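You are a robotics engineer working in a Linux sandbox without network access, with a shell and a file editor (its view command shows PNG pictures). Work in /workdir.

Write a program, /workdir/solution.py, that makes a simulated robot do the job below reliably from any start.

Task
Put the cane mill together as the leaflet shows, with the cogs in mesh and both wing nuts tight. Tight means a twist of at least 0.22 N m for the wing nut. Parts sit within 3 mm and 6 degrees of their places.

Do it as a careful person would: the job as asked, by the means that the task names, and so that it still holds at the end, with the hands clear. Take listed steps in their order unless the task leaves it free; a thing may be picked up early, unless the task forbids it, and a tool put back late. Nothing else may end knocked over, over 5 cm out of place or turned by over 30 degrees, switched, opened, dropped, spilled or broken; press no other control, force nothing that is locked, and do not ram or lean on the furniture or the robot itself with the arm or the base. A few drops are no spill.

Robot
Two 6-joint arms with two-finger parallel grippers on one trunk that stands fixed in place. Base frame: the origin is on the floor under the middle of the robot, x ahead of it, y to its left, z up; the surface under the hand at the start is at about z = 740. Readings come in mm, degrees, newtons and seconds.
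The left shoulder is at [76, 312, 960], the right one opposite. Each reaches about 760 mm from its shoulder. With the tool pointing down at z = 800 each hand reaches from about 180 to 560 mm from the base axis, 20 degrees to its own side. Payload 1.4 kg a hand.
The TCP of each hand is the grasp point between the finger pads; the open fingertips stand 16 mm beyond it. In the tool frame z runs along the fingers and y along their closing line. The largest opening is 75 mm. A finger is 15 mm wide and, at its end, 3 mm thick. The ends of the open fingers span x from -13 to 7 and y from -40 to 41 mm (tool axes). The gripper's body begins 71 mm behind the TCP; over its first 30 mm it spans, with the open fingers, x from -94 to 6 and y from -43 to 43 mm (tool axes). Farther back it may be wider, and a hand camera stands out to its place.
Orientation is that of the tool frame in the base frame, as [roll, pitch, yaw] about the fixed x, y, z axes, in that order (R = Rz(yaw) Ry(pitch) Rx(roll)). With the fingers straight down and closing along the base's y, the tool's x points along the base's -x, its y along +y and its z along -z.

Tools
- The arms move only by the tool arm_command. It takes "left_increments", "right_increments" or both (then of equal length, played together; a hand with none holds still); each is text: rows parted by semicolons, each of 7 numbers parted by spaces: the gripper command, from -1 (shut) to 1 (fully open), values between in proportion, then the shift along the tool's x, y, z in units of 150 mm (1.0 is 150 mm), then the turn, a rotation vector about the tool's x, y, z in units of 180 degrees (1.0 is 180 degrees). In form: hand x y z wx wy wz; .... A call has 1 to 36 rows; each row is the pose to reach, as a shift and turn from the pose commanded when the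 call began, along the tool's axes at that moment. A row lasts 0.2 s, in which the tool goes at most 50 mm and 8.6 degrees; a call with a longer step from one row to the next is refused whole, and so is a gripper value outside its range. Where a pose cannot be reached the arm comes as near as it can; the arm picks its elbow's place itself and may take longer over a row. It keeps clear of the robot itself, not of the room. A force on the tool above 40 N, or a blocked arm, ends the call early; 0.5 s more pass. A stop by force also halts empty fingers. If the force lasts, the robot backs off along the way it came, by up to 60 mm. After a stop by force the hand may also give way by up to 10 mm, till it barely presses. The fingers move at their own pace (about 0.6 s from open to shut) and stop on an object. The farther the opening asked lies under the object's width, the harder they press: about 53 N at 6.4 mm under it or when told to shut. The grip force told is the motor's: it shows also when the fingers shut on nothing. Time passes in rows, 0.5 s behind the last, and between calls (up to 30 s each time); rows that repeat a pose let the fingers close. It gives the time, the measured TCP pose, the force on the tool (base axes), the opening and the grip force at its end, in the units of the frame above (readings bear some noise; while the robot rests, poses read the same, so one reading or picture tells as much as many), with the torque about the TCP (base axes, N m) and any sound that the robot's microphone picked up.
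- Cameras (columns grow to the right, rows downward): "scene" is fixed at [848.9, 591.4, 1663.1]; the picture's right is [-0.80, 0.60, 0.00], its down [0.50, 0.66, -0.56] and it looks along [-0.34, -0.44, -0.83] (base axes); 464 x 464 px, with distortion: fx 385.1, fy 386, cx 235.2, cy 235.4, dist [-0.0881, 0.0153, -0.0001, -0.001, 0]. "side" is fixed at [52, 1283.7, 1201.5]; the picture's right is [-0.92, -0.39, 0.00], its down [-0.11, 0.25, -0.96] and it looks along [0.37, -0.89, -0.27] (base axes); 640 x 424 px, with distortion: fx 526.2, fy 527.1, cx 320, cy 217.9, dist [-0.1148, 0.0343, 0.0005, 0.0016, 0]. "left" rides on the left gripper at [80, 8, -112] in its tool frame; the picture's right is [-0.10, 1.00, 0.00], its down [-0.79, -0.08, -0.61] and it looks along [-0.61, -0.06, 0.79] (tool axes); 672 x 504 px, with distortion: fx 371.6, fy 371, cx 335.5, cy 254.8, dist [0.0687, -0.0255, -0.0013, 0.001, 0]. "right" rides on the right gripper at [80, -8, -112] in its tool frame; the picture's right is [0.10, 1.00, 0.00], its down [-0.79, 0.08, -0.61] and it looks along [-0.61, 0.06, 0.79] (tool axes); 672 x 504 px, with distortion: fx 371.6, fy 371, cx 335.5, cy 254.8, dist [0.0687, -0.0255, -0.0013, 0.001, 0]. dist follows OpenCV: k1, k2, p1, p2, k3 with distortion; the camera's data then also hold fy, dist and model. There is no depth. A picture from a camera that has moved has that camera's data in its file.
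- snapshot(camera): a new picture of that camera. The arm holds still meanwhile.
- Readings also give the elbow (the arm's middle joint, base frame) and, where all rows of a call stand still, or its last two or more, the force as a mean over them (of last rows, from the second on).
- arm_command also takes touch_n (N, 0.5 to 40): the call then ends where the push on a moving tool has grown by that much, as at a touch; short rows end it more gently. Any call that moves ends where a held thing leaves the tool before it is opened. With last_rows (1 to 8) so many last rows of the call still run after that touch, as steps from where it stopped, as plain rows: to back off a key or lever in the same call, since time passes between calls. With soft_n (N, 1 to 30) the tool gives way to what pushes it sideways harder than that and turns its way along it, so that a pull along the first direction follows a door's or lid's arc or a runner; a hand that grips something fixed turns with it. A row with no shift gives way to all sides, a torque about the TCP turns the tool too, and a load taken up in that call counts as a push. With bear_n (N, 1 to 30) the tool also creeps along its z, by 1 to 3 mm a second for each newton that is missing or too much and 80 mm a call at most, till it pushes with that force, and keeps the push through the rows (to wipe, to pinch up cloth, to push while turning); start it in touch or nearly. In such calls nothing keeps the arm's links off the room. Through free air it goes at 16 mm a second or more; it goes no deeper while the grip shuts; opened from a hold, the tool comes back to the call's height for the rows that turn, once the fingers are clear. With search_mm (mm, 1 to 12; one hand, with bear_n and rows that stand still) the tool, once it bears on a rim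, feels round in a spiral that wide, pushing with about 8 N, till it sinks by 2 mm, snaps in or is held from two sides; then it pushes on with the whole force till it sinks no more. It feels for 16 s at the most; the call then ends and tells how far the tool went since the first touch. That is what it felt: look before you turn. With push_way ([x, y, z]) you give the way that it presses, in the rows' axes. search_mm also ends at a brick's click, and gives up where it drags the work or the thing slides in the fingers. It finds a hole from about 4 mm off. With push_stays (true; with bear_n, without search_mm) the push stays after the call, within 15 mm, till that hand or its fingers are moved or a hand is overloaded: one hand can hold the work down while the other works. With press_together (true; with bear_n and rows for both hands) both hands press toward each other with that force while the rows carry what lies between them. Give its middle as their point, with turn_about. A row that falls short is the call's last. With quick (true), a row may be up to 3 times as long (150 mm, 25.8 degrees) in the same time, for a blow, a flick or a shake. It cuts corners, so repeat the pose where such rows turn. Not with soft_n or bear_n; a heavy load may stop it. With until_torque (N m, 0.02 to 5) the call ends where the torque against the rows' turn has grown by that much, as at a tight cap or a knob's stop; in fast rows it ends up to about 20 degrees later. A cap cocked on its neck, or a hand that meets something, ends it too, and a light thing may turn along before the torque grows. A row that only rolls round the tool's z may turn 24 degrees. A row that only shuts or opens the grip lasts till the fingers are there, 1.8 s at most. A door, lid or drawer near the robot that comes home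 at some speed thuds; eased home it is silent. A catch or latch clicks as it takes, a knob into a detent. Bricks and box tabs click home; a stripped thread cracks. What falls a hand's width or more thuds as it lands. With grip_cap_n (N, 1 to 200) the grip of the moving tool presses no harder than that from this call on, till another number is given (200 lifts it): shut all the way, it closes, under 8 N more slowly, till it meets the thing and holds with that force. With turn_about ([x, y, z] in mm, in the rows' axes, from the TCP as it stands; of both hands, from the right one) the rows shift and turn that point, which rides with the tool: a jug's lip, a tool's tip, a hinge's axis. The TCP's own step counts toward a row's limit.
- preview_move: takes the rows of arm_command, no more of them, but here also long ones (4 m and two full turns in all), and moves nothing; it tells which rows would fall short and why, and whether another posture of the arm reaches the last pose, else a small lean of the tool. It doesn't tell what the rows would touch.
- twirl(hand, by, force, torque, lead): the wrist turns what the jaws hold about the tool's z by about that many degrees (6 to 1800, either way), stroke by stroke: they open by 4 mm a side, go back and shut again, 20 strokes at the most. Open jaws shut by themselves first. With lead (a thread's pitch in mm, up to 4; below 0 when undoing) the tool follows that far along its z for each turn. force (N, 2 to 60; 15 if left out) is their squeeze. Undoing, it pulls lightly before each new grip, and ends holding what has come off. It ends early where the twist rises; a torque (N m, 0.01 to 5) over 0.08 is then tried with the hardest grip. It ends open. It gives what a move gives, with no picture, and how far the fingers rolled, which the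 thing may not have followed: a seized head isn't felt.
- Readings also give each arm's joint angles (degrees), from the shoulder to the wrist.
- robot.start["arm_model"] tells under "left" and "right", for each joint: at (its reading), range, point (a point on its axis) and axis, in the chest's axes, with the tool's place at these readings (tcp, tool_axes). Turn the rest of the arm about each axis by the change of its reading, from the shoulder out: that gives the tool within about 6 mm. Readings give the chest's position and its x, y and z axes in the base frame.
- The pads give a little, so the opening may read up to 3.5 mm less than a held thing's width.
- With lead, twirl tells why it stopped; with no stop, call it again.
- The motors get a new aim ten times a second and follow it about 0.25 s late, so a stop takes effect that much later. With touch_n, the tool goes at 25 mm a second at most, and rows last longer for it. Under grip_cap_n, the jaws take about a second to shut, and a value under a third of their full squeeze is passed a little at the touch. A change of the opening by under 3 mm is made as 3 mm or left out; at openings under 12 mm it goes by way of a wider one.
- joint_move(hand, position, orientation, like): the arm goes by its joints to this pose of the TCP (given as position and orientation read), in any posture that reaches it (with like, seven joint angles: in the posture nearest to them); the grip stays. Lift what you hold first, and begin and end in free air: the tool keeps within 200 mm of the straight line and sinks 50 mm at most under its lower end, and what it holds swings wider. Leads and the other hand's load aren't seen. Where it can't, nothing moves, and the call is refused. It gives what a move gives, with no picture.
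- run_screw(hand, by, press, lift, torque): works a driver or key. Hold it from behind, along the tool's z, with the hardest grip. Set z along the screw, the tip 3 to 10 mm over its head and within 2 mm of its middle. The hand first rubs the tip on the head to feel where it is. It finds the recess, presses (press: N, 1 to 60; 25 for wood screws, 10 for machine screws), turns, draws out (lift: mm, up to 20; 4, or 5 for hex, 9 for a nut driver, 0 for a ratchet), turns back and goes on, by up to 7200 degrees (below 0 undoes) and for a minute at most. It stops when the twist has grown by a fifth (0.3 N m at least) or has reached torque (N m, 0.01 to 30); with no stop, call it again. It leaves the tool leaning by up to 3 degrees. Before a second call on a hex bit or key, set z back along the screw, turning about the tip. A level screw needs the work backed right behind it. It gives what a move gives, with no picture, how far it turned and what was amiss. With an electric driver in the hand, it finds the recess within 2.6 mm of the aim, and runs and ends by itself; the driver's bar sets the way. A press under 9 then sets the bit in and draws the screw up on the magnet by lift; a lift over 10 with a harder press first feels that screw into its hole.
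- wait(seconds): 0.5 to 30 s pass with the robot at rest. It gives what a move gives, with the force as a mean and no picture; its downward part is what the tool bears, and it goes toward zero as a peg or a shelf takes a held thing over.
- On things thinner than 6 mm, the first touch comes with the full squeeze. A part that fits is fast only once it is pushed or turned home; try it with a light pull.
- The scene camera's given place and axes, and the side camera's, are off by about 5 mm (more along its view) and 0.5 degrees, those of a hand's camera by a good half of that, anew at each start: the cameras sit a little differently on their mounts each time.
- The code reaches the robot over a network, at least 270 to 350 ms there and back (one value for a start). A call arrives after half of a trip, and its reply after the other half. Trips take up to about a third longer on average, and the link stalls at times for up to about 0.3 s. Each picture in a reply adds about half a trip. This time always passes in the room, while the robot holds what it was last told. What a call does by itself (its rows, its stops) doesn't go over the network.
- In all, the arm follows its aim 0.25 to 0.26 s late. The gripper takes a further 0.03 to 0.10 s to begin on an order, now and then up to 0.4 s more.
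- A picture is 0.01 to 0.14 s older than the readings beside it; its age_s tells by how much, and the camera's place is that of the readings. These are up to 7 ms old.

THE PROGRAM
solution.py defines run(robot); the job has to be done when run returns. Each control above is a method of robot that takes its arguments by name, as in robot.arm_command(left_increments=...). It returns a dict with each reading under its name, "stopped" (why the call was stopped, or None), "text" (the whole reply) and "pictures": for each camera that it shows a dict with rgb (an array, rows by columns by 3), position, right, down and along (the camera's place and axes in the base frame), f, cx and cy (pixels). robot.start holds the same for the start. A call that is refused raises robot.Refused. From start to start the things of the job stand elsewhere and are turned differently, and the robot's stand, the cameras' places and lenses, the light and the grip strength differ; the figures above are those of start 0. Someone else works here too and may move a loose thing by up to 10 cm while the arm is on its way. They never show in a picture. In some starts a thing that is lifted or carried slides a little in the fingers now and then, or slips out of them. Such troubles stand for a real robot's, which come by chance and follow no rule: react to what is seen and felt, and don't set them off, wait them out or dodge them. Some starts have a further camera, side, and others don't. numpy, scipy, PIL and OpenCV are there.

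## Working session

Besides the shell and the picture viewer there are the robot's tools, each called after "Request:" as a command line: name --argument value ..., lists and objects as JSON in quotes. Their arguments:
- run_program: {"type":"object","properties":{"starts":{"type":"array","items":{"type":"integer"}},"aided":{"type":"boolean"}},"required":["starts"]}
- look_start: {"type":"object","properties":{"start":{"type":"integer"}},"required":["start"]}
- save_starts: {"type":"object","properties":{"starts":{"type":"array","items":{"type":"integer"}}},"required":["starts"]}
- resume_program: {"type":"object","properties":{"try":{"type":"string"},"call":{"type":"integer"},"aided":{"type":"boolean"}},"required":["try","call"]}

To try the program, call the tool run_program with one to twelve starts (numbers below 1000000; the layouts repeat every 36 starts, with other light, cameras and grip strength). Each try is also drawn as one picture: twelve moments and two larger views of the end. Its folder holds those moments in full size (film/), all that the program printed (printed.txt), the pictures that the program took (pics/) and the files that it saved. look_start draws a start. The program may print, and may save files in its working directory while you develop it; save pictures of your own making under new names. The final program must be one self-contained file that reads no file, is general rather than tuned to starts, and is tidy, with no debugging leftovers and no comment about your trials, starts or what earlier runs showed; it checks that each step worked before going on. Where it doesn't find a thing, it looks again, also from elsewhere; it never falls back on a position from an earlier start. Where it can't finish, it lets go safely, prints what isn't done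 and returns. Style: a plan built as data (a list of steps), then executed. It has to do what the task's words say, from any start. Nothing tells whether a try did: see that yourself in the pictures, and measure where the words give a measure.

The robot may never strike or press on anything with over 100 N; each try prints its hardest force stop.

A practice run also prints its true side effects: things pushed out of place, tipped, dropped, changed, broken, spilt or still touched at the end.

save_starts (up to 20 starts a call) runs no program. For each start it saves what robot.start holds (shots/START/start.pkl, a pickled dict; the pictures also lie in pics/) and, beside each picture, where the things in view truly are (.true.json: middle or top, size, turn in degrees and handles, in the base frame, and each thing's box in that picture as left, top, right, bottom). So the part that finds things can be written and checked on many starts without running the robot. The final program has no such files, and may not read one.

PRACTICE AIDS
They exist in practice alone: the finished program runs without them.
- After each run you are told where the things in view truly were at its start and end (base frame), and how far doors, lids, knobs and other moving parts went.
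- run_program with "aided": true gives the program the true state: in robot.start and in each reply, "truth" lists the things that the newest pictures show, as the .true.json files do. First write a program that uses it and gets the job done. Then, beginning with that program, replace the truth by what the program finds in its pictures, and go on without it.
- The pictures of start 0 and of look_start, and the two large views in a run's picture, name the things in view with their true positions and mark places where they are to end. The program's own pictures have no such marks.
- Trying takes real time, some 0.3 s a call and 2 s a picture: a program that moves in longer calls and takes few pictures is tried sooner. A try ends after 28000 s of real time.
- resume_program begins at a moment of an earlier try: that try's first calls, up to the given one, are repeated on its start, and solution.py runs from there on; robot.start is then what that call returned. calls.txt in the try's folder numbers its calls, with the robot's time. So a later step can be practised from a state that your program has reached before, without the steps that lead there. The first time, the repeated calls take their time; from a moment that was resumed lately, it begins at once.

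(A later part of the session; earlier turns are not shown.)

```bash
cd /workdir; cat src/a_head.py src/b_solids.py src/c_models.py
```

```text
"""Assembles the cane mill with two arms, guided by the hand cameras.

Every part has a small solid model. Fitting the models' edges to pictures gives the places of
the parts and, against the fixed bed, the errors of the arms. Lengths are mm, angles degrees.
"""
import functools
import itertools
from typing import NamedTuple

import cv2
import numpy as np
from scipy.linalg import block_diag
from scipy.optimize import least_squares
from scipy.spatial import ConvexHull
from scipy.spatial.transform import Rotation

cv2.setNumThreads(1)

# ---------------------------------------------------------------------------------- geometry

UP = np.array([0.0, 0.0, 1.0])


def vec(*values):
    return np.array(values, float)


def norm(v):
    return float(np.linalg.norm(v))


def wrap(angle, period=360.0):
    return (angle + period / 2) % period - period / 2


def rot_x(angle):
    c, s = np.cos(np.radians(angle)), np.sin(np.radians(angle))
    return np.array([[1.0, 0, 0], [0, c, -s], [0, s, c]])


def rot_y(angle):
    c, s = np.cos(np.radians(angle)), np.sin(np.radians(angle))
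    return np.array([[c, 0, s], [0, 1.0, 0], [-s, 0, c]])


def rot_z(angle):
    c, s = np.cos(np.radians(angle)), np.sin(np.radians(angle))
    return np.array([[c, -s, 0], [s, c, 0], [0, 0, 1.0]])


def turn(rotation_vector):
    return cv2.Rodrigues(np.radians(np.asarray(rotation_vector, float)))[0]


def turn_of(matrix):
    return Rotation.from_matrix(matrix).as_rotvec(degrees=True)


class Pose:
    """A place p and axes R; pose @ other chains two poses, pose(points) carries points."""

    def __init__(self, p=(0, 0, 0), R=np.eye(3)):
        self.p, self.R = np.array(p, float), np.array(R, float)

    def __matmul__(self, other):
        return Pose(self.p + self.R @ other.p, self.R @ other.R)

    def __call__(self, points):
        return np.asarray(points, float) @ self.R.T + self.p

    def inv(self):
        return Pose(-self.R.T @ self.p, self.R.T)

    def shifted(self, shift):
        return Pose(self.p + shift, self.R)

    def nudged(self, step):
        """Shifted by step[:3] and turned about its own place by step[3:], in the outer axes."""
        return Pose(self.p + step[:3], turn(step[3:]) @ self.R)

    def minus(self, other):
        """The step that nudges other into this pose."""
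        return np.r_[self.p - other.p, turn_of(self.R @ other.R.T)]

    def turned_about(self, point, matrix):
        return Pose(point + matrix @ (self.p - point), matrix @ self.R)

    @property
    def yaw(self):
        return float(np.degrees(np.arctan2(self.R[1, 0], self.R[0, 0])))

    @property
    def tilt(self):
        return float(np.degrees(np.arccos(np.clip(self.R[2, 2], -1, 1))))


def upright(x, y, z, yaw=0.0):
    return Pose((x, y, z), rot_z(yaw))


# ------------------------------------------------------------------------------ solid models

def spread(count):
    return (np.arange(count) + 0.5) / count


class Block:
    """A convex solid with flat faces. Edges that lie lower than floor are not looked for."""

    def __init__(self, corners, weight=1.0, floor=-np.inf, step=3.0):
        self.corners = np.array(corners, float)
        planes = ConvexHull(self.corners).equations
        self.planes = planes[np.unique(np.round(planes, 4) + 0.0, axis=0, return_index=True)[1]]
        on = np.abs(self.corners @ self.planes[:, :3].T + self.planes[:, 3]) < 1e-3
        points, tangents, faces = [np.zeros((0, 3))], [np.zeros((0, 3))], [np.zeros((0, 2), int)]
        for i, j in itertools.combinations(range(len(self.corners)), 2):
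            shared = np.flatnonzero(on[i] & on[j])
            a, b = self.corners[i], self.corners[j]
            if weight and len(shared) >= 2 and max(a[2], b[2]) > floor:
                count = max(1, int(norm(b - a) / step + 0.37))
                points.append(a + np.outer(spread(count), b - a))
                tangents.append(np.tile((b - a) / norm(b - a), (count, 1)))
                faces.append(np.tile(shared[:2], (count, 1)))
        self.points, self.tangents = np.vstack(points), np.vstack(tangents)
        self.faces, self.weight = np.vstack(faces), weight

    def edges(self, eye):
        facing = self.planes[:, :3] @ eye + self.planes[:, 3] > 0
        fronts = facing[self.faces].sum(1)
        return self.points, self.tangents, self.weight * np.choose(fronts, [0.0, 1.0, 0.6])


class Rim:
    """A level circle that shows as an edge and hides nothing, such as the mouth of a hole."""
    planes = corners = None

    def __init__(self, radius, z, at=(0, 0), weight=1.0, step=2.0, faces_up=True):
        angles = 2 * np.pi * spread(int(np.clip(2 * np.pi * radius / step + 0.37, 10, 60)))
        self.outward = np.c_[np.cos(angles), np.sin(angles), 0 * angles]
        self.points = self.outward * radius + (*at, z)
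        self.tangents = np.cross(UP, self.outward)
        self.weight, self.sense = weight, 1 if faces_up else -1

    def edges(self, eye):
        seen = self.sense * (eye[2] - self.points[0, 2]) > 0
        return self.points, self.tangents, np.full(len(self.points), self.weight * seen)


class Wire:
    """A bent line that shows as an edge from everywhere and hides nothing."""
    planes = corners = None

    def __init__(self, bends, weight=1.0, step=2.0):
        points, tangents = [], []
        for a, b in zip(np.array(bends[:-1], float), np.array(bends[1:], float)):
            count = max(2, int(norm(b - a) / step + 0.37))
            points.append(a + np.outer(spread(count), b - a))
            tangents.append(np.tile((b - a) / norm(b - a), (count, 1)))
        self.points, self.tangents, self.weight = np.vstack(points), np.vstack(tangents), weight

    def edges(self, eye):
        return self.points, self.tangents, np.full(len(self.points), self.weight)


class Round:
    """An upright cylinder or cone; weights are those of its lower rim, outline and upper rim."""

    def __init__(self, radius, low, high, at=(0, 0), top_radius=None, weights=(0, 1, 1), step=2.5):
        self.radii = vec(radius, top_radius or radius)
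        self.low, self.high, self.at, self.weights = low, high, vec(*at, 0), weights
        self.rims = [Rim(r, z, at, step=step) for r, z in zip(self.radii, (low, high))]
        self.slope = (self.radii[0] - self.radii[1]) / (high - low)
        self.levels = spread(max(1, int((high - low) / step + 0.37)))
        angles = 2 * np.pi * spread(12)
        ring = np.c_[np.cos(angles), np.sin(angles), 0 * angles]
        self.corners = np.vstack([self.at + ring * r + z * UP for r, z in zip(self.radii, (low, high))])
        normals = (ring + self.slope * UP) / np.hypot(1, self.slope)
        offsets = -np.einsum("ij,ij->i", normals, self.at + ring * radius * 0.966 + low * UP)
        self.planes = np.vstack([np.c_[normals, offsets], [0, 0, 1, -high], [0, 0, -1, low]])

    def edges(self, eye):
        found = []
        for rim, weight, sense in zip(self.rims, self.weights[::2], (-1, 1)):
            sight = eye - rim.points
            wall = np.einsum("ij,ij->i", rim.outward + self.slope * UP, sight) > 0
            fronts = wall.astype(int) + (sense * sight[:, 2] > 0)
            found.append((rim.points, rim.tangents, weight * np.choose(fronts, [0.0, 1.0, 0.6])))
        sight = eye - self.at - self.low * UP
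        cosine = (self.radii[0] - self.slope * sight[2]) / max(norm(sight[:2]), 1e-6)
        for sense in (-1, 1):
            angle = np.arctan2(sight[1], sight[0]) + sense * np.arccos(np.clip(cosine, -1, 1))
            out = vec(np.cos(angle), np.sin(angle), 0)
            a = self.at + out * self.radii[0] + self.low * UP
            b = self.at + out * self.radii[1] + self.high * UP
            count = len(self.levels)
            found.append((a + np.outer(self.levels, b - a), np.tile((b - a) / norm(b - a), (count, 1)),
                          np.full(count, self.weights[1] * (abs(cosine) < 1))))
        return [np.concatenate(column) for column in zip(*found)]


def box(xs, ys, zs, **options):
    return Block(list(itertools.product(xs, ys, zs)), **options)


class Model:
    """The shapes that make up one thing, in its own frame."""

    def __init__(self, *shapes):
        self.shapes = shapes
        self.solids = [shape for shape in shapes if shape.planes is not None]
        self.corners = np.vstack([solid.corners for solid in self.solids])
        most = max(len(solid.planes) for solid in self.solids)
        self.planes = np.array([np.resize(solid.planes, (most, 4)) for solid in self.solids])
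        self.middle = (self.corners.min(0) + self.corners.max(0)) / 2
        self.radius = np.linalg.norm(self.corners - self.middle, axis=1).max()

    def edges(self, eye):
        """Points, tangents and weights of the edges that face an eye."""
        return [np.concatenate(column) for column in zip(*(s.edges(eye) for s in self.shapes))]

    def hides(self, eye, points, grown=-0.25):
        """Which points lie in or behind this thing, seen from the eye."""
        rays = points - eye
        share = np.clip(rays @ (self.middle - eye) / np.einsum("ij,ij->i", rays, rays), 0, 1)
        hidden = np.linalg.norm(eye + rays * share[:, None] - self.middle, axis=1) < self.radius + 3
        if hidden.any():
            outside = (self.planes[..., :3] @ eye + self.planes[..., 3] - grown)[..., None]
            rate = self.planes[..., :3] @ rays[hidden].T
            cross = -outside / np.where(np.abs(rate) < 1e-9, 1e-9, rate)
            enter = np.where(rate <= -1e-9, cross, 0).max(1)
            leave = np.where(rate > -1e-9, cross, 1).min(1)
            hidden[hidden] = (np.maximum(enter, 0) < np.minimum(leave, 1)).any(0)
        return hidden

    def gaps(self, points):
        """How far each point lies outside this thing (a little less near its corners)."""
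        return (self.planes[..., :3] @ points.T + self.planes[..., 3:]).max(1).min(0)

    def body(self):
        """The biggest of the solids."""
        return Model(max(self.solids, key=lambda solid: np.ptp(solid.corners, axis=0).prod()))

    def paint(self):
        """Some points inside the body, whose colour in a picture stands for the thing's."""
        points = self.body.skin(self.body.radius / 6)
        return self.body.middle + 0.7 * (points[::len(points) // 80 + 1] - self.body.middle)

    def skin(self, step):
        """Points that cover the surface at about this spacing."""
        low, high = self.corners.min(0), self.corners.max(0)
        axes = [np.linspace(a, b, int((b - a) / step) + 2) for a, b in zip(low, high)]
        grid = np.stack(np.meshgrid(*axes), -1).reshape(-1, 3)
        heights = self.planes[..., :3] @ grid.T + self.planes[..., 3:]
        solid = heights.max(1).argmin(0)
        heights = heights[solid, :, np.arange(len(grid))]
        gaps, normals = heights.max(1), self.planes[solid, heights.argmax(1), :3]
        points = (grid - normals * gaps[:, None])[np.abs(gaps) < 0.55 * step]
        return np.vstack([points[self.gaps(points) < 0.3], self.corners])


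# ---------------------------------------------------------------------------------- the mill
# Each part's frame stands under its axis. The bed's lies on its top, in the middle hole, with
# x along the row of holes to the right and y away from the spout.

TABLE = 740.0
BED_HEIGHT = 34.0
HOLES, RODS, PEGS, RECESS = (-52, 0, 52), (-112, 112), ((3, -44), (49, -44)), (-46, -54)


def roller(*top):
    tooth = [(r, side * half, z) for r, half in ((21, 2.8), (28.8, 1.6)) for side in (-1, 1) for z in (72, 81)]
    tooth += [(r, 0, z) for r in (21, 28.8) for z in (69, 84)]
    teeth = [Block(tooth @ rot_z(30 * k).T, weight=0.15) for k in range(12)]
    return Model(Round(6, 1, 16, weights=(0.5, 1, 0)), Round(22, 16, 86, weights=(1, 1, 1)), *teeth, *top)


def wing_nut():
    outline = [(6, 1.5), (6, 10), (11.3, 19.2), (18, 20.8), (21.8, 16), (20.3, 8), (15, 3)]
    wings = [Block([(side * x, y, z) for x, z in outline for y in (-2.2, 2.2)], weight=0.6, floor=11, step=1.5)
             for side in (-1, 1)]
    return Model(Round(8.2, 0, 11, weights=(0.2, 0.3, 1), step=1.5), Rim(4.45, 11, weight=2, step=1.5), *wings)


MODELS = {
    "bed": Model(box((-145, 145), (-82, 46), (-BED_HEIGHT, 0), floor=-1, step=5),
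                 Rim(22.6, 0, RECESS, step=3), *[Rim(10.6, 0, (x, 0)) for x in HOLES],
                 *[Round(4, 0, 113.5, (x, 0), weights=(0, 0.5, 1), step=4) for x in RODS],
                 *[Round(2.5, 0, 10, at, weights=(0, 0, 0)) for at in PEGS]),
    "leaflet": Model(Block([(x, y, z) for x in (-218, 218) for y, z in ((-85, 0), (85, 0), (0, 285))], step=8)),
    "rack": Model(box((-118, 118), (-26, 26), (0, 22), floor=1, step=5)),
    "bush": Model(Round(10, 0, 12, weights=(0.5, 1, 0), step=2), Round(14, 12, 19, weights=(1, 1, 1), step=2),
                  Rim(7, 19, weight=0.4)),
    "side roller": roller(Round(6, 86, 113, weights=(0, 1, 0.5))),
    "drive roller": roller(Round(6, 86, 130, weights=(0, 1, 0)),
                           box((-4.3, 4.3), (-4.3, 4.3), (130, 146), floor=131, step=2)),
    "post": Model(box((-15, 15), (-15, 15), (0, 82)), Rim(4.8, 82)),
    "beam": Model(box((-130, 130), (-22, 22), (0, 18), step=4),
                  *[Rim(10.6, 18, (x, 0)) for x in HOLES], *[Rim(4.7, 18, (x, 0)) for x in RODS]),
    "guide": Model(box((-33, 33), (-7, 7), (0, 62))),
    "strainer": Model(Round(22, 0, 24, weights=(0.4, 1, 1)), Rim(19.2, 24)),
    "crank": Model(box((-13, 13), (-13, 13), (0, 23), step=2), box((13, 128), (-8, 8), (0, 12)),
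                   Round(4, 12, 43, (118, 0))),
    "grip": Model(Round(11.5, 0, 38, top_radius=13, weights=(0.5, 1, 0)),
                  Round(13, 38, 46, top_radius=9, weights=(1, 1, 1))),
    "wing nut": wing_nut(),
}

# The turn after which a thing is the same again; round things are left out.
PERIODS = {"bed": 360, "leaflet": 180, "rack": 180, "side roller": 30, "drive roller": 90, "post": 90,
           "beam": 180, "guide": 180, "crank": 360, "wing nut": 180}

WEIGHTS = {}

# Ranges of redness, blueness and brightness, as logarithms against the bare table.
GREEN = (-0.9, -0.25), (-0.5, 0.15), (-3, 1)
WOOD = (0.1, 0.37), (-0.46, -0.16), (-1.5, 0.6)
IRON_RED = (0.33, 0.7), (-0.5, 0.08), (-3, 0)
COLOURS = {
    "bed": GREEN, "beam": GREEN, "rack": WOOD, "post": WOOD, "side roller": IRON_RED, "drive roller": IRON_RED,
    "leaflet": ((-0.25, -0.02), (0.02, 0.3), (0.15, 2)),
    "bush": ((-0.05, 0.55), (-1.05, -0.46), (-2, 0.8)),
    "guide": ((0.08, 0.45), (-1.5, -0.8), (-1.3, 0.6)),
    "crank": ((0.6, 1.5), (-0.3, 0.25), (-2.2, 0.3)),
    "grip": ((0.1, 0.48), (-0.33, 0.08), (-3, -0.7)),
    "strainer": ((-0.22, 0.04), (-0.06, 0.25), (-2, -0.35)),
    "wing nut": ((-0.25, 0.12), (-0.2, 0.25), (-4, 2)),
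}

# ---------------------------------------------------------------------------------- the hands
# A finger's sections are (z, least x, greatest x, thickness) in the tool's frame.

FINGER = ((15.5, -6, 6, 2.6), (6.7, -13, 6.6, 4.2), (-11.5, -29, 6.7, 7.4), (-31, -46, 7, 15),
          (-52, -78, 7, 24), (-71, -94, 7, 24))
FINGER_LINES = (((7.2, 2.7, 13.6), (7.3, 7.3, -12.7), (7.5, 9.6, -19.7), (7.6, 14.6, -31.7), (7.6, 23.4, -52.7)),
                ((-5.3, 0.25, 13.1), (-12.1, 0.1, 5.4), (-23.9, 0.55, -8.1), (-38.9, 1.55, -25.1)),
                ((6.4, 0.3, 14.1), (6.4, 1.7, 14.1)))
PALM = box((-94, 7), (-43, 43), (-101, -71), weight=0)
WRIST = Model(box((-85, 0), (-40, 40), (-210, -101), weight=0), box((0, 106), (-30, 30), (-140, -97), weight=0))
FOREARM = Model(box((-60, 60), (-48, 48), (0, 300), weight=0))


@functools.lru_cache(None)
def hand_model(opening):
    return Model(PALM, *[Block([(x, side * (opening / 2 + y), z) for z, *xs, thickness in sections
                                for x in xs for y in (0, thickness)], weight=0)
                         for side in (-1, 1) for sections in (FINGER[:3], FINGER[2:])])


def finger_outline(opening):
    return Model(PALM, *[Wire([(x, side * (opening / 2 + y), z) for x, y, z in line], step=1.5)
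                         for side in (-1, 1) for line in FINGER_LINES])


def beads(a, b, radius):
    """Balls (x, y, z, radius) that fill a rod from a to b."""
    count = int(norm(np.subtract(b, a)) / (0.7 * radius)) + 2
    return np.c_[np.linspace(a, b, count), np.full(count, radius)]


@functools.lru_cache(None)
def hand_balls(opening, side):
    fingers = Model(*hand_model(opening).solids[1:])
    fine, coarse = fingers.skin(4.5), hand_model(opening).skin(7.5)
    points = np.vstack([fine[fine[:, 2] > -20], coarse[coarse[:, 2] <= -20]])
    return np.vstack([np.c_[points, np.zeros(len(points))], beads((-44, 0, -125), (-44, 0, -170), 35),
                      beads((-10, 0, -125), (70, 8 * side, -122), 12), [(85, 8 * side, -118, 21)]])
```

```bash
cd /workdir; cat src/d_vision.py src/e_fit.py
```

```text
# ---------------------------------------------------------------------------------- pictures

def sample(image, uv):
    """The image's values at the places uv (any shape that ends in 2)."""
    flat = np.asarray(uv, np.float32).reshape(-1, 2)
    width = 1024
    grid = np.resize(flat, (len(flat) // width + 1, width, 2))
    values = cv2.remap(image, grid, None, cv2.INTER_LINEAR, borderMode=cv2.BORDER_REPLICATE)
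    return values.reshape(-1, *image.shape[2:])[:len(flat)].reshape(uv.shape[:-1] + image.shape[2:])


class View:
    """A picture, its lens and the pose of its camera (x right, y down, z along)."""

    def __init__(self, picture):
        self.rgb = np.asarray(picture["rgb"])
        self.focal = vec(picture["f"], picture.get("fy", picture["f"]))
        self.centre = vec(picture["cx"], picture["cy"])
        self.dist = np.array(picture.get("dist", np.zeros(5)), float)
        u, _, v = np.linalg.svd(np.array([picture["right"], picture["down"], picture["along"]], float).T)
        self.pose = Pose(picture["position"], u @ v)
        self.size = vec(*self.rgb.shape[1::-1])
        self.screens, self.table_tint = [], None

    @property
    @functools.lru_cache(3)
    def light(self):
        return cv2.GaussianBlur(self.rgb.astype(np.float32) ** 2 / 255, (0, 0), 0.6)

    def project(self, points):
        """Pixels and depths of points."""
        local = (points - self.pose.p) @ self.pose.R
        depth = local[..., 2]
        x, y = np.moveaxis(np.clip(local[..., :2] / np.maximum(depth, 1)[..., None], -1.3, 1.3), -1, 0)
        k1, k2, p1, p2, k3 = self.dist
        r2 = x * x + y * y
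        gain = 1 + r2 * (k1 + r2 * (k2 + r2 * k3))
        uv = np.stack([x * gain + 2 * p1 * x * y + p2 * (r2 + 2 * x * x),
                       y * gain + p1 * (r2 + 2 * y * y) + 2 * p2 * x * y], -1)
        return uv * self.focal + self.centre, depth

    def rays(self, uv):
        """Unit directions through pixels."""
        lens = np.array([[self.focal[0], 0, self.centre[0]], [0, self.focal[1], self.centre[1]], [0, 0, 1]])
        flat = cv2.undistortPoints(np.asarray(uv, float).reshape(-1, 1, 2), lens, self.dist)[:, 0]
        rays = np.c_[flat, np.ones(len(flat))] @ self.pose.R.T
        return rays / np.linalg.norm(rays, axis=1, keepdims=True)

    def on_level(self, uv, z):
        rays = self.rays(uv)
        return self.pose.p + rays * ((z - self.pose.p[2]) / np.minimum(rays[:, 2], -1e-3))[:, None]

    def frames(self, points, margin=4):
        uv, depth = self.project(points)
        return (depth > 20) & (uv > margin).all(-1) & (uv < self.size - 1 - margin).all(-1)

    def shows(self, points, things=()):
        """Which points are in the picture and hidden neither by the things nor by a hand."""
        seen = self.frames(points)
        covers = [(thing.model, thing.pose, -0.25) for thing in things]
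        for model, pose, grown in covers + [(m, self.pose @ p, g) for m, p, g in self.screens]:
            if seen.any():
                back = pose.inv()
                seen[seen] = ~model.hides(back(self.pose.p), back(points[seen]), grown)
        return seen

    def across(self, points, tangents):
        """Pixels of edge points, the edges' normals in the picture and the foreshortening."""
        uv, depth = self.project(points)
        along = self.project(points + 0.1 * tangents)[0] - uv
        length = np.maximum(np.linalg.norm(along, axis=-1, keepdims=True), 1e-9)
        return uv, along[..., ::-1] / length * (1, -1), length[..., 0] * depth * 10 / self.focal[0]

    def edge_profiles(self, uv, normals, reach):
        """The strength of an edge at each half pixel within reach of the places uv."""
        offsets = np.arange(-reach - 1, reach + 1.01, 0.5)
        sideways = normals[:, ::-1] * (1, -1)
        grid = (uv[:, None, None] + offsets[:, None, None] * normals[:, None, None]
                + vec(-2, -1, 0, 1, 2)[:, None] * sideways[:, None, None])
        lines = sample(self.light, grid).mean(2)
        slope = (lines[:, 4:] - lines[:, :-4]) * 0.25 + (lines[:, 3:-1] - lines[:, 1:-3]) * 0.5
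        colour = slope - slope.mean(2, keepdims=True)
        tone = np.sqrt(255 * lines.mean((1, 2)) + 64)[:, None]
        gain = 765 / (tone * np.sqrt(tone + 6))
        return offsets[2:-2], gain * np.sqrt((slope ** 2).mean(2) + 4 * (colour ** 2).mean(2))

    @functools.lru_cache(6)
    def edge_layers(self):
        """For six directions of the normal, how surely (up to 255) each pixel lies on an edge."""
        tone = np.sqrt(255 * cv2.blur(self.light.mean(2), (5, 5)) + 64)
        slopes = np.array([cv2.Sobel(self.light, -1, *order, ksize=3, scale=1 / 8) for order in ((1, 0), (0, 1))])
        slopes = 2 * slopes - slopes.mean(3, keepdims=True)
        slopes *= (765 / (tone * np.sqrt(tone + 6)))[..., None]
        xx, xy, yy = ((slopes[i] * slopes[j]).mean(2) for i, j in ((0, 0), (0, 1), (1, 1)))
        layers = []
        for c, s in [rot_z(30 * k)[:2, 0].tolist() for k in range(6)]:
            across = c * c * xx + 2 * c * s * xy + s * s * yy
            layers.append(np.uint8(255 * (across / (xx + yy + 1e-3)) ** 2 * saturate(np.sqrt(np.abs(across)))))
        return layers

    @functools.lru_cache(4)
    def edge_maps(self, blur):
        """The same for an edge within blur pixels."""
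        square = np.ones((2 * (blur // 2) + 1,) * 2, np.uint8)
        return np.array([cv2.GaussianBlur(cv2.dilate(layer, square), (0, 0), 0.5 * blur) for layer in self.edge_layers()])

    @functools.lru_cache(3)
    def tints(self):
        """Each pixel's redness, blueness and brightness, as logarithms against the bare table."""
        red, green, blue = cv2.split(0.5 * cv2.log(self.light + 0.25))
        tints = np.dstack([red - green, blue - green, green])
        if self.table_tint is None:
            spots = np.array(list(itertools.product(range(280, 840, 12), range(-560, 560, 12), [TABLE])), float)
            table = sample(tints, self.project(spots[self.shows(spots)])[0])
            table = table[(np.abs(table[:, :2] - (0.08, -0.12)) < (0.16, 0.25)).all(1)]
            self.table_tint = np.median(table, axis=0) if len(table) > 20 else np.float32([0.08, -0.12, 2])
        return tints - self.table_tint

    @functools.lru_cache(6)
    def likeness(self, kind):
        """From 0 to 1, how much each pixel has the colour of this kind of thing."""
        inside = [np.minimum(tint - low, high - tint) / soft
                  for tint, (low, high), soft in zip(cv2.split(self.tints()), COLOURS[kind], (0.08, 0.08, 0.25))]
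        return np.clip(0.5 + np.min(inside, 0), 0, 1) * (self.bores() if kind == "wing nut" else 1)

    def bores(self):
        """From 0 to 1, how surely each pixel is near a dark spot with bright pixels all round it."""
        tone, line = self.tints()[..., 2], np.ones((1, 23), np.uint8)
        slant = np.eye(17, dtype=np.uint8)
        closed = [cv2.morphologyEx(tone, cv2.MORPH_CLOSE, np.ascontiguousarray(element))
                  for element in (line, line.T, slant, slant[::-1])]
        depth = cv2.GaussianBlur(np.min(closed, 0) - tone, (0, 0), 1.0)
        return cv2.dilate(np.clip((depth - 0.35) / 0.4, 0, 1), cv2.getStructuringElement(cv2.MORPH_ELLIPSE, (15, 15)))


class Thing:
    """A part or fixture: its kind, its model and where it is believed to be."""

    def __init__(self, kind, pose, model=None):
        self.kind, self.pose, self.model = kind, pose, model or MODELS[kind]
        self.fitted = False


def visible_edges(view, thing, scene):
    """The thing's edge points that the view shows, with tangents and weights, in its own frame."""
    points, tangents, weights = thing.model.edges(thing.pose.inv()(view.pose.p))
    keep = weights > 0
    others = [other for other in scene if other is not thing]
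    keep[keep] = view.shows(thing.pose(points[keep]), [thing] + others)
    return points[keep], tangents[keep], weights[keep]


def visible_faces(view, thing, scene):
    """Points of the thing's body that the view shows, in its own frame."""
    points = thing.model.paint
    return points[view.shows(thing.pose(points), [other for other in scene if other is not thing])]


def saturate(strength):
    return strength ** 2 / (strength ** 2 + 4.0 ** 2)


def match_edges(view, points, tangents, reach):
    """For model edge points, the likeliest picture edge: normals, offsets and confidences."""
    uv, normals, length = view.across(points, tangents)
    offsets, strength = view.edge_profiles(uv, normals, np.ceil(reach * 2 + 1))
    before, here, after = strength[:, :-2], strength[:, 1:-1], strength[:, 2:]
    peak = (here >= before) & (here > after)
    places = offsets[1:-1] + 0.25 * np.clip((before - after) / np.minimum(before - 2 * here + after, -1e-6), -1, 1)
    merit = peak * saturate(here) * here ** 0.25 * np.exp(-0.5 * (places / reach) ** 2)
    best = np.arange(len(uv)), merit.argmax(1)
    return uv, normals, places[best], peak[best] * saturate(here[best]) * np.minimum(1, 1.5 * length)


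def edge_slopes(view, points, normals):
    """How many pixels each edge point moves across its edge per mm along the base's axes."""
    uv = view.project(points)[0]
    return np.stack([np.einsum("ij,ij->i", view.project(points + 0.05 * axis)[0] - uv, normals)
                     for axis in np.eye(3)], 1) / 0.05


def step_slopes(slopes, points, pivot):
    """The same for a step (shift, turn) of a pose at the pivot."""
    return np.c_[slopes, np.cross(points - pivot, slopes) * np.pi / 180]


# ----------------------------------------------------------------------------------- fitting

def loose(*sigmas, axes=np.eye(3)):
    """The spread of a pose: how far it may shift along, and turn about, each of the axes."""
    return (np.kron(np.eye(2), axes) * sigmas)[:, np.flatnonzero(sigmas)]


def fit(views, things, scene, spreads, reaches):
    """Moves the views and things that have a spread until the things' edges meet the pictures'.

    Returns how much the pictures told about each of them, as an information matrix of its step.
    """
    starts = {owner: owner.pose for owner in spreads}
    columns = {owner: slice(6 * k, 6 * k + 6) for k, owner in enumerate(spreads)}
    basis = block_diag(*spreads.values())
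    amounts, edges = np.zeros(basis.shape[1]), {}
    for count, reach in enumerate(reaches):
        told, pull = np.zeros((len(basis), len(basis))), np.zeros(len(basis))
        for view, thing in itertools.product(views, things):
            if count % 3 == 0:
                edges[view, thing] = visible_edges(view, thing, scene)
            points, tangents, weights = edges[view, thing]
            if len(points) < 4:
                continue
            points = thing.pose(points)
            _, normals, offsets, trust = match_edges(view, points, tangents @ thing.pose.R.T, reach)
            slopes, rates = edge_slopes(view, points, normals), np.zeros((len(points), len(basis)))
            for owner, sense in ((thing, 1), (view, -1)):
                if owner in spreads:
                    rates[:, columns[owner]] = sense * step_slopes(slopes, points, owner.pose.p)
            weights = weights * trust / (1 + (offsets / (0.6 * reach)) ** 2) ** 2 / 0.8 ** 2
            told += rates.T @ (rates * weights[:, None])
            pull += rates.T @ (weights * offsets)
        amounts += np.linalg.solve(basis.T @ told @ basis + np.eye(len(amounts)), basis.T @ pull - amounts)
        for owner in spreads:
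            owner.pose = starts[owner].nudged((basis @ amounts)[columns[owner]])
    return {owner: told[part, part] for owner, part in columns.items()}


def edge_support(views, thing, scene):
    """The share of the thing's visible edges that the pictures confirm, and how many there are."""
    met = total = 0.0
    for view in views:
        points, tangents, weights = visible_edges(view, thing, scene)
        if len(points):
            _, _, offsets, trust = match_edges(view, thing.pose(points), tangents @ thing.pose.R.T, 1.0)
            met += weights @ (trust * np.exp(-0.5 * (offsets / 0.8) ** 2))
            total += weights.sum()
    return met / (total + 3), total


def stepped_pixels(view, thing, points, steps):
    """Where points of the thing come to lie in the picture after each of the small steps."""
    points = thing.pose(points)
    pixels = view.project(points)[0]
    return [np.clip(pixels[:, k] + 0.5 + steps @ step_slopes(
        edge_slopes(view, points, np.eye(2)[[k] * len(points)]), points, thing.pose.p).T,
        0, view.size[k] - 1).astype(int) for k in (1, 0)]


def step_scores(views, thing, scene, steps, blur):
    """For each step of the thing, how well the pictures show its edges and its colour."""
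    edges, colours, edge_count, colour_count = np.zeros(len(steps)), np.zeros(len(steps)), 3.0, 3.0
    for view in views:
        points, tangents, weights = visible_edges(view, thing, scene)
        if len(points) < 4:
            continue
        some = slice(None, None, len(points) // 120 + 1)
        points, tangents, weights = points[some], tangents[some], weights[some] * some.step
        normals = view.across(thing.pose(points), tangents @ thing.pose.R.T)[1]
        layers = np.round(np.arctan2(normals[:, 1], normals[:, 0]) * 6 / np.pi).astype(int) % 6
        edges += view.edge_maps(blur)[(layers, *stepped_pixels(view, thing, points, steps))] @ weights
        edge_count += weights.sum()
        points = visible_faces(view, thing, scene)
        if len(points):
            colours += view.likeness(thing.kind)[tuple(stepped_pixels(view, thing, points, steps))].sum(1)
            colour_count += len(points)
    return edges / 255 / edge_count + 0.5 * colours / colour_count


def search(views, thing, scene, scope, blurs):
    """Tries many poses within the scope, more narrowly each round; returns the best score."""
    dice = np.random.default_rng(0)
    count = 60 * scope.shape[1] ** 2
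    for blur in blurs:
        steps = np.vstack([np.zeros(6), dice.uniform(-1, 1, (count, scope.shape[1])) @ scope.T])
        scores = step_scores(views, thing, scene, steps * (blur / blurs[0]) ** 1.3, blur)
        thing.pose = thing.pose.nudged(steps[scores.argmax()] * (blur / blurs[0]) ** 1.3)
    return scores.max()
```

```bash
cd /workdir; cat src/f_arm.py src/g_find.py
```

```text
# ------------------------------------------------------------------------------------ an arm
# A posture is the six angles that move, counted so that both arms share one chain of links.

LINKS = np.array([[(0, 0, 0), (0, 0, 1)], [(20, 0, 0), (0, 1, 0)], [(0, 0, 264), (0, 1, 0)],
                  [(-60, 0, 245), (0, 1, 0)], [(0, 0, 73.9), (1, 0, 0)], [(0, 0, 0), (0, 0, 1)]])
FLANGE = vec(44, 0, 166.4)
LOWEST, HIGHEST = vec(-100, -80, 32, -83, -83, -113), vec(100, 112, 168, 83, 83, 113)
STIFFNESS = np.radians([80, 80, 80, 10, 10, 10])            # N m per degree
FRICTION = vec(0.2, 1.15, 0.9, 0.7, 0.68, 0.7)              # degrees that a joint trails its command
SHOULDER = vec(0, 1, 0, 0, 0, 0)
PLAY = vec(0.07, 0.05, 0.05, 0.08, 0.1, 0.1)                # degrees that no calibration explains
# An arm's errors: joint offsets, sag per N m, shift of the shoulder, shift and turn of the hand.
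USUAL_ERRORS = vec(*[0] * 6, 0, 0.1, 0.1, 0.3, 0.3, 0, *[0] * 9)
ERROR_SIZES = vec(*[2.0] * 6, 0.01, 0.06, 0.06, 0.2, 0.2, 0.1, 2, 2, 2, 1.2, 1.2, 1.5, 0.2, 0.2, 0.2)


def chain(posture):
    """The joints' places and axes and the tool's pose, counted from the shoulder."""
    place, R, places, axes = np.zeros(3), np.eye(3), [], []
    for angle, (link, axis) in zip(posture, LINKS):
        place = place + R @ link
        places.append(place)
        axes.append(R @ axis)
        R = R @ turn(axis * angle)
    return np.array(places), np.array(axes), Pose(place + R @ FLANGE, R)


def unchain(pose):
    """The posture that puts the tool at this pose; the elbow stays straight if it is too far."""
    wrist = pose.p - pose.R @ FLANGE
    swing = np.degrees(np.arctan2(wrist[1], wrist[0]))
    R = rot_z(-swing) @ pose.R
    lean, dip = np.degrees([np.arcsin(np.clip(-R[1, 2], -1, 1)), np.arctan2(R[0, 2], R[2, 2]) % (2 * np.pi)])
    roll = Pose(R=rot_x(-lean) @ rot_y(-dip) @ R).yaw
    out, _, up = vec(norm(wrist[:2]), 0, wrist[2]) - LINKS[1, 0] - rot_y(dip) @ LINKS[4, 0]
    upper, lower = norm(LINKS[2, 0]), norm(LINKS[3, 0])
    bend = np.arccos(np.clip((out ** 2 + up ** 2 - upper ** 2 - lower ** 2) / (2 * upper * lower), -1, 1))
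    shoulder = np.degrees(np.arctan2(out, up) - np.arctan2(lower * np.sin(bend), upper + lower * np.cos(bend)))
    elbow = np.degrees(bend - np.arctan2(*LINKS[3, 0, ::2]))
    return vec(swing, shoulder, elbow, dip - shoulder - elbow, lean, roll)


def lever_rates(places, axes, point):
    """The point's shift per radian of each joint, which is also its torque per newton."""
    return np.cross(axes, point - places).T


def own_weight(posture):
    """The torques that the arm's weight puts on its joints."""
    places, axes, tool = chain(posture)
    torques = np.zeros(6)
    for point, weight, joints in ((places[2], 10, 2), (places[3], 8, 3), (tool((-40, 0, -115)), 12, 6)):
        torques[:joints] -= weight * lever_rates(places, axes, point)[2, :joints] / 1000
    return torques


def aimed(heading, pitch):
    """The tool's axes with the fingers closing level and leaning by pitch toward the heading."""
    return rot_z(heading) @ rot_y(-pitch) @ np.diag([-1.0, 1, -1])


def eased(count):
    return 0.5 - 0.5 * np.cos(np.pi * np.arange(1, count + 1) / count)


class Arm:
    """One arm: where its hand truly is, and commands that make up for its soft, sticky joints."""

    def __init__(self, robot, name):
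        self.robot, self.name, self.side = robot, name, 1 if name == "left" else -1
        self.shoulder = np.round(robot.start["chest position"]) + vec(60, 300 * self.side, 0)
        self.errors, self.fix = USUAL_ERRORS.copy(), Pose()
        self.bias, self.band, self.ways = np.zeros(6), FRICTION.copy(), np.zeros(6)
        self.opening, self.strain = 75.0, np.zeros(6)
        self.held, self.grasp = None, None
        self.read(robot.start)
        self.sent = self.posture.copy()
        self.mount = chain(self.posture)[2].shifted(self.shoulder).inv() @ View(robot.start["pictures"][name]).pose

    def read(self, reply):
        R = Rotation.from_euler("xyz", reply[self.name + "_orientation"], degrees=True).as_matrix()
        self.posture = unchain(Pose(reply[self.name + "_position"] - self.shoulder, R))
        self.width, self.reply = reply[self.name + "_width"], reply

    def tool_at(self, posture, errors=None):
        """The hand's true pose when the joints read this posture."""
        offsets, sag, shift, hand = np.split(self.errors if errors is None else errors, [6, 12, 15])
        tool = chain(posture + offsets + sag * own_weight(posture + offsets))[2]
        return tool.shifted(self.shoulder + shift) @ Pose().nudged(hand) @ self.fix

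    def posture_for(self, pose):
        offsets, sag, shift, hand = np.split(self.errors, [6, 12, 15])
        angles = unchain((pose @ (Pose().nudged(hand) @ self.fix).inv()).shifted(-self.shoulder - shift))
        return angles - offsets - sag * own_weight(angles - sag * own_weight(angles))

    @property
    def tool(self):
        return self.tool_at(self.posture)

    def room(self, pose):
        """How many degrees the joint nearest to its limit has left at this pose."""
        posture = self.posture_for(pose)
        return min((posture - LOWEST).min(), (HIGHEST - posture).min())

    def torques(self, force, point):
        """The joint torques with which a point in the tool's frame gives this force."""
        places, axes, tool = chain(self.posture)
        return force @ lever_rates(places, axes, tool(point)) / 1000

    def send(self, commands, opening=None, **options):
        """Plays postures as rows, adding rows where a step is too long. Returns why it stopped."""
        self.opening = self.opening if opening is None else opening
        rows, last = [], self.sent
        for command in commands:
            step = chain(command)[2].minus(chain(last)[2])
            rows += list(np.linspace(last, command, 2 + int(max(norm(step[:3]) / 46, norm(step[3:]) / 8)))[1:])
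            last = command
        for first in range(0, len(rows), 36):
            origin, lines = chain(self.sent)[2].inv(), []
            for row in rows[first:first + 36]:
                step = origin @ chain(row)[2]
                numbers = self.opening / 37.5 - 1, *step.p / 150, *turn_of(step.R) / 180
                lines.append(" ".join(f"{number:.6f}" for number in numbers))
            reply = self.robot.arm_command(**{self.name + "_increments": ";".join(lines)}, **options)
            self.read(reply)
            self.sent = rows[first:first + 36][-1]
            if reply["stopped"] or "bear_n" in options or "out of reach" in reply["text"]:
                self.get_in_step("is now the measured one" in reply["text"])
                return reply["stopped"] or "it fell short"
        return None

    def get_in_step(self, known):
        """Starts afresh from the measured pose, after a call that has changed the command."""
        self.sent, self.ways, self.strain = self.posture.copy(), np.zeros(6), np.zeros(6)
        if not known:
            self.strain = self.bearing() / STIFFNESS
            self.sent = np.clip(self.posture + self.bias + self.strain, LOWEST, HIGHEST)
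            pose = chain(self.sent)[2].shifted(self.shoulder)
            self.read(self.robot.joint_move(
                hand=self.name, position=list(pose.p), like=self.reply[self.name + "_joint angles"],
                orientation=list(Rotation.from_matrix(pose.R).as_euler("xyz", degrees=True))))

    def bearing(self):
        """The joint torques that carry the held thing."""
        if not self.held:
            return np.zeros(6)
        return self.torques(WEIGHTS.get(self.held.kind, 0.0) * UP, self.grasp(self.held.model.middle))

    def follow(self, postures, push=0.0, learn=True, rest=1, **options):
        """Goes through the postures, leading each joint by its friction; push adds joint torques."""
        push = push + self.bearing()
        commands, last, lead = [], self.posture, self.sent - self.posture - self.strain
        moved, strains = np.zeros(6), np.linspace(self.strain, push / STIFFNESS, len(postures) + 1)[1:]
        for posture, self.strain in zip(postures, strains):
            going = np.abs(posture - last) > 0.03
            ways = np.where(going, np.sign(posture - last), self.ways)
            lead = np.where(going, self.bias + ways * self.band, lead)
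            moved = np.where(ways == self.ways, moved, 0) + np.abs(posture - last) * going
            last, self.ways = np.where(going, posture, last), ways
            commands.append(last + lead + self.strain)
        stopped = self.send(commands + commands[-1:] * rest, **options)
        if learn and not stopped:
            self.learn(moved > 0.3)
        return stopped

    def learn(self, moved):
        """Takes note of how far the joints that have just moved trail their commands."""
        surprise = (self.sent - self.strain - self.posture - self.bias - self.ways * self.band) * moved
        self.bias = np.clip(self.bias + 0.5 * surprise, -1.3 * FRICTION, 1.3 * FRICTION)
        self.band = np.clip(self.band + 0.3 * surprise * self.ways, 0.5 * FRICTION, 1.6 * FRICTION)

    def travel(self, corners, pace=1.0, **options):
        """Goes by the joints from corner to corner, slowing down at each."""
        postures, last = [], self.posture
        for corner in corners:
            poses = [chain(posture)[2] for posture in np.linspace(last, corner, 5)]
            steps = [b.minus(a) for a, b in zip(poses, poses[1:])]
            length = 4 * max(max(norm(step[:3]) / 42, norm(step[3:]) / 7.5) for step in steps)
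            postures += [last + share * (corner - last) for share in eased(2 + int(1.5 * length / pace))]
            last = corner
        return self.follow(postures, **options)

    def line(self, start, goal, speed):
        """The postures of a straight move at about this many mm a second."""
        step = goal.minus(start)
        count = 1 + int(max(norm(step[:3]), 3 * norm(step[3:])) / (0.2 * speed) + 0.7)
        return [self.posture_for(start.nudged(share * step)) for share in eased(count)]

    def slide(self, goal, speed=60.0, **options):
        return self.follow(self.line(self.tool, goal, speed), **options)

    def shortfall(self, point, goal, spin=None):
        """The turns of the shoulder and the wrist that take a point in the tool's frame to the goal.

        With spin, they also turn the tool by so many degrees about the vertical.
        """
        places, axes, tool = chain(self.posture + self.errors[:6])
        rates = np.vstack([np.radians(lever_rates(places, axes, tool(point))), axes[:, 2]])
        joints, turns = [1, 3, 4] + [5] * (spin is not None), np.zeros(6)
        miss = np.r_[goal - self.tool(point), spin or 0.0]
        turns[joints] = np.linalg.solve(rates[:len(joints), joints], miss[:len(joints)])
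        return turns, miss - rates[:, 1] * miss[2] / rates[2, 1]

    def aim(self, point, goal, within, yaw=None, yaw_within=1.0):
        """Turns the wrist alone until the shoulder alone would lower the point onto the goal.

        The other joints stay stuck, and each try ends with a run in the same direction, so that
        the lead that friction asks for is the same as in the try before.
        """
        ways = None
        for _ in range(4):
            turns, miss = self.shortfall(point, goal, None if yaw is None else wrap(yaw - self.tool.yaw))
            if norm(miss[:2]) < within and abs(miss[3]) < yaw_within:
                break
            moving = np.abs(turns) > vec(np.inf, np.inf, np.inf, 0.12 * within, 0.15 * within, 0.4 * yaw_within)
            ways = np.where(turns < 0, -1.0, 1.0) if ways is None else ways
            middle = self.posture + self.bias + self.strain
            last = np.where(moving, middle + turns + ways * self.band, (self.sent + middle) / 2)
            first = last - moving * ways * np.where(turns * ways > 0.5, np.abs(turns), 0.7)
            back = [first - 2 * moving * ways * self.band * (turns * ways <= 0.5)] * 3
            self.send(back * int(norm(back[0] - first) > 0) + [first, (first + last) / 2] + [last] * 3)
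            self.ways = np.where(moving, ways, self.ways)
            self.learn(moving)
        return norm(miss[:2])

    def sink(self, point, goal, speed=12.0, learn=True):
        """Lowers the point to the goal's height by the shoulder alone."""
        angle = self.shortfall(point, goal)[0][1]
        first, self.ways[1] = self.sent.copy(), np.sign(angle)
        first[1] = self.posture[1] + self.bias[1] + self.strain[1] + self.ways[1] * self.band[1]
        rows = 2 + int(abs(goal[2] - self.tool(point)[2]) / (0.2 * speed))
        self.send([first + share * angle * SHOULDER for share in np.linspace(0, 1, rows)])
        self.learn(SHOULDER * learn)

    def press(self, point, force):
        """Pushes so much harder (newtons, in the base's axes) with a point in the tool's frame."""
        more = self.torques(force, point) / STIFFNESS
        self.strain = self.strain + more
        return self.send([self.sent + share * more for share in (0.25, 0.5, 0.75, 1, 1)])

    def slacken(self, opening=None):
        """Takes all force out of the command, so that no joint moves when the fingers let go."""
        self.ways, self.strain = np.zeros(6), self.bearing() / STIFFNESS
        return self.send([self.posture + self.bias + self.strain] * 3, opening=opening)

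    def grip(self, opening, **options):
        return self.send([self.sent] * 3, opening=opening, **options)

    def snapshot(self):
        view = View(self.robot.snapshot(camera=self.name)["pictures"][self.name])
        view.pose = self.tool @ self.mount
        view.screens = [(hand_model(round(self.width)), self.mount.inv(), 1.5)]
        return view

    def find_mount(self, view):
        """Fits the camera's place on the hand to the outline of the fingers in its picture."""
        hand, pose, screens = Thing("hand", Pose(), finger_outline(self.width)), view.pose, view.screens
        view.pose, view.screens = self.mount, []
        fit([view], [hand], [], {view: loose(3, 3, 4, 0.1, 0.1, 0.1)}, (10, 8, 6, 4, 3, 2, 1.5, 1, 1))
        self.mount, view.pose, view.screens = view.pose, pose, screens

    def balls(self, posture, opening, load=None):
        """Balls that cover the hand, what it holds (points in the tool's frame) and the forearm."""
        places, _, tool = chain(posture + self.errors[:6] + self.errors[6:12] * own_weight(posture))
        hand = hand_balls(2 * round(opening / 2), self.side)
        if load is not None:
            hand = np.vstack([hand, np.c_[load, np.zeros(len(load))]])
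        links = np.r_[np.linspace(places[2], places[3], 10), np.linspace(places[3], places[4], 4)]
        centres = np.vstack([self.tool_at(posture)(hand[:, :3]), links + self.shoulder])
        return centres, np.r_[hand[:, 3], np.full(len(links), 48)]

    def limbs(self):
        """The hand, wrist and forearm as things that stand in the other arm's way and view."""
        places, axes, _ = chain(self.posture + self.errors[:6])
        along = (places[3] - places[2]) / norm(places[3] - places[2])
        forearm = Pose(places[2] + self.shoulder, np.array([np.cross(axes[2], along), axes[2], along]).T)
        return [Thing("arm", self.tool, hand_model(round(self.width))), Thing("arm", self.tool, WRIST),
                Thing("arm", forearm, FOREARM)]


# ------------------------------------------------------------------------ finding the things

LONG = 55.0     # a body of a greater radius shows its direction by its colour alone


def colour_peaks(views, kind, stance, scene):
    """Poses in this stance, likeliest first, at which the views show the kind's colour and outline."""
    body = MODELS[kind].body
    middle = stance(body.middle)
    level, spacing = (middle[2], 3.0) if body.radius < 200 else (TABLE + 10, 6.0)
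    grid = np.stack(np.meshgrid(np.arange(200, 960, spacing), np.arange(-700, 700, spacing), [level], indexing="ij"), -1)
    votes, counts = np.zeros((2, grid.size // 3), np.float32)
    for view in views:
        seen = view.shows(grid.reshape(-1, 3), scene)
        votes[seen] += sample(view.likeness(kind), view.project(grid.reshape(-1, 3)[seen])[0]) - 0.3
        counts += seen
    votes = (votes / (counts + 0.3)).reshape(grid.shape[:2])
    steps = np.arange(-int(body.radius / spacing) - 7, int(body.radius / spacing) + 8) * spacing
    patch = np.stack(np.meshgrid(steps + middle[0], steps + middle[1], [level], indexing="ij"), -1).reshape(-1, 3)
    yaws = np.arange(0, 180, 4 if body.radius > 200 else 8 if body.radius > LONG else 180)
    turned, matches = [stance.turned_about(middle, rot_z(yaw)) for yaw in yaws], []
    for pose in turned:
        gaps = body.gaps(pose.inv()(patch)).reshape(len(steps), -1)
        inside, round_about = gaps < 1, (gaps > 7) & (gaps < 20)
        stencil = inside / inside.sum() - 0.4 * round_about / round_about.sum()
        matches.append(cv2.filter2D(votes, -1, stencil, borderType=cv2.BORDER_CONSTANT))
    best, which = np.max(matches, 0), np.argmax(matches, 0)
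    peaks = np.argwhere((best > 0.08) & (best == cv2.dilate(best, np.ones((7, 7), np.uint8))))
    return [turned[which[i, j]].shifted((grid[i, j, 0] - middle) * (1, 1, 0))
            for i, j in sorted(peaks, key=lambda peak: -best[tuple(peak)])]


def colour_share(view, thing, scene):
    points = thing.pose(visible_faces(view, thing, scene))
    return sample(view.likeness(thing.kind), view.project(points)[0]).sum() / (len(points) + 1) if len(points) else 0.0


def pin_down(view, thing, scene, shift, swing):
    """Fits a resting thing that is within so many mm and degrees; returns how well the view confirms it."""
    pixels = shift * view.focal[0] / norm(thing.pose(thing.model.middle) - view.pose.p)
    blurs = [blur for blur in (10, 6, 4, 2) if blur < max(0.4 * pixels, 5)]
    start, middle, count, tries = thing.pose, thing.pose(thing.model.body.middle), int(swing / 16) + 1, []
    for spin in swing * (2 * spread(count) - 1):
        thing.pose = start.turned_about(middle, rot_z(spin))
        tries.append((search([view], thing, scene, loose(shift, shift, 0, 0, 0, swing / count), blurs), thing.pose))
    thing.pose = max(tries, key=lambda found: found[0])[1]
    fit([view], [thing], scene, {thing: loose(3, 3, 1.5, 0.3, 0.3, 0.3 * swing / count)}, (3, 2, 2, 1.5, 1, 1))
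    support, count = edge_support([view], thing, scene)
    return support * min(1.0, count / 25) + 0.4 * min(0.0, colour_share(view, thing, scene) - 0.6)


def detect(views, kind, stance, scene, count):
    """Up to so many things of this kind that rest in this stance and are not in the scene yet."""
    found, body = [], MODELS[kind].body
    period = PERIODS.get(kind, 0) if abs(stance.R[2, 2]) > 0.99 else 360
    spins = (0, 180) if body.radius > LONG and period == 360 else (0,)
    for pose in colour_peaks(views, kind, stance, scene)[:2 * count + 4]:
        others, middle = scene + found, pose(body.middle)
        if any(other.model.gaps(other.pose.inv()([middle]))[0] < 5 for other in others):
            continue
        ranked = sorted(views, key=lambda view: -visibility(view, Thing(kind, pose), others))[:1 + len(spins)]
        tries = [[Thing(kind, pose.turned_about(middle, rot_z(spin))) for _ in ranked] for spin in spins]
        for things in tries:
            for view, thing in zip(ranked, things):
                thing.support = pin_down(view, thing, others, min(4 + body.radius / 3, 20),
                                         12 if body.radius > LONG else period / 2)
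        things = max(tries, key=lambda things: sum(thing.support for thing in things))
        best = max(things, key=lambda thing: thing.support - 0.12 * things.index(thing))
        if best.support > 0.33:
            found.append(best)
        if sum(thing.support > 0.55 for thing in found) == count:
            break
    return sorted(found, key=lambda thing: -thing.support)[:count]


def visibility(view, thing, scene):
    """How well the view shows the thing: all of it matters more than nearness."""
    share = len(visible_faces(view, thing, scene)) / len(thing.model.paint)
    return share ** 3 * view.frames(thing.pose(thing.model.corners)).mean() ** 2 / norm(thing.pose.p - view.pose.p) ** 2
```

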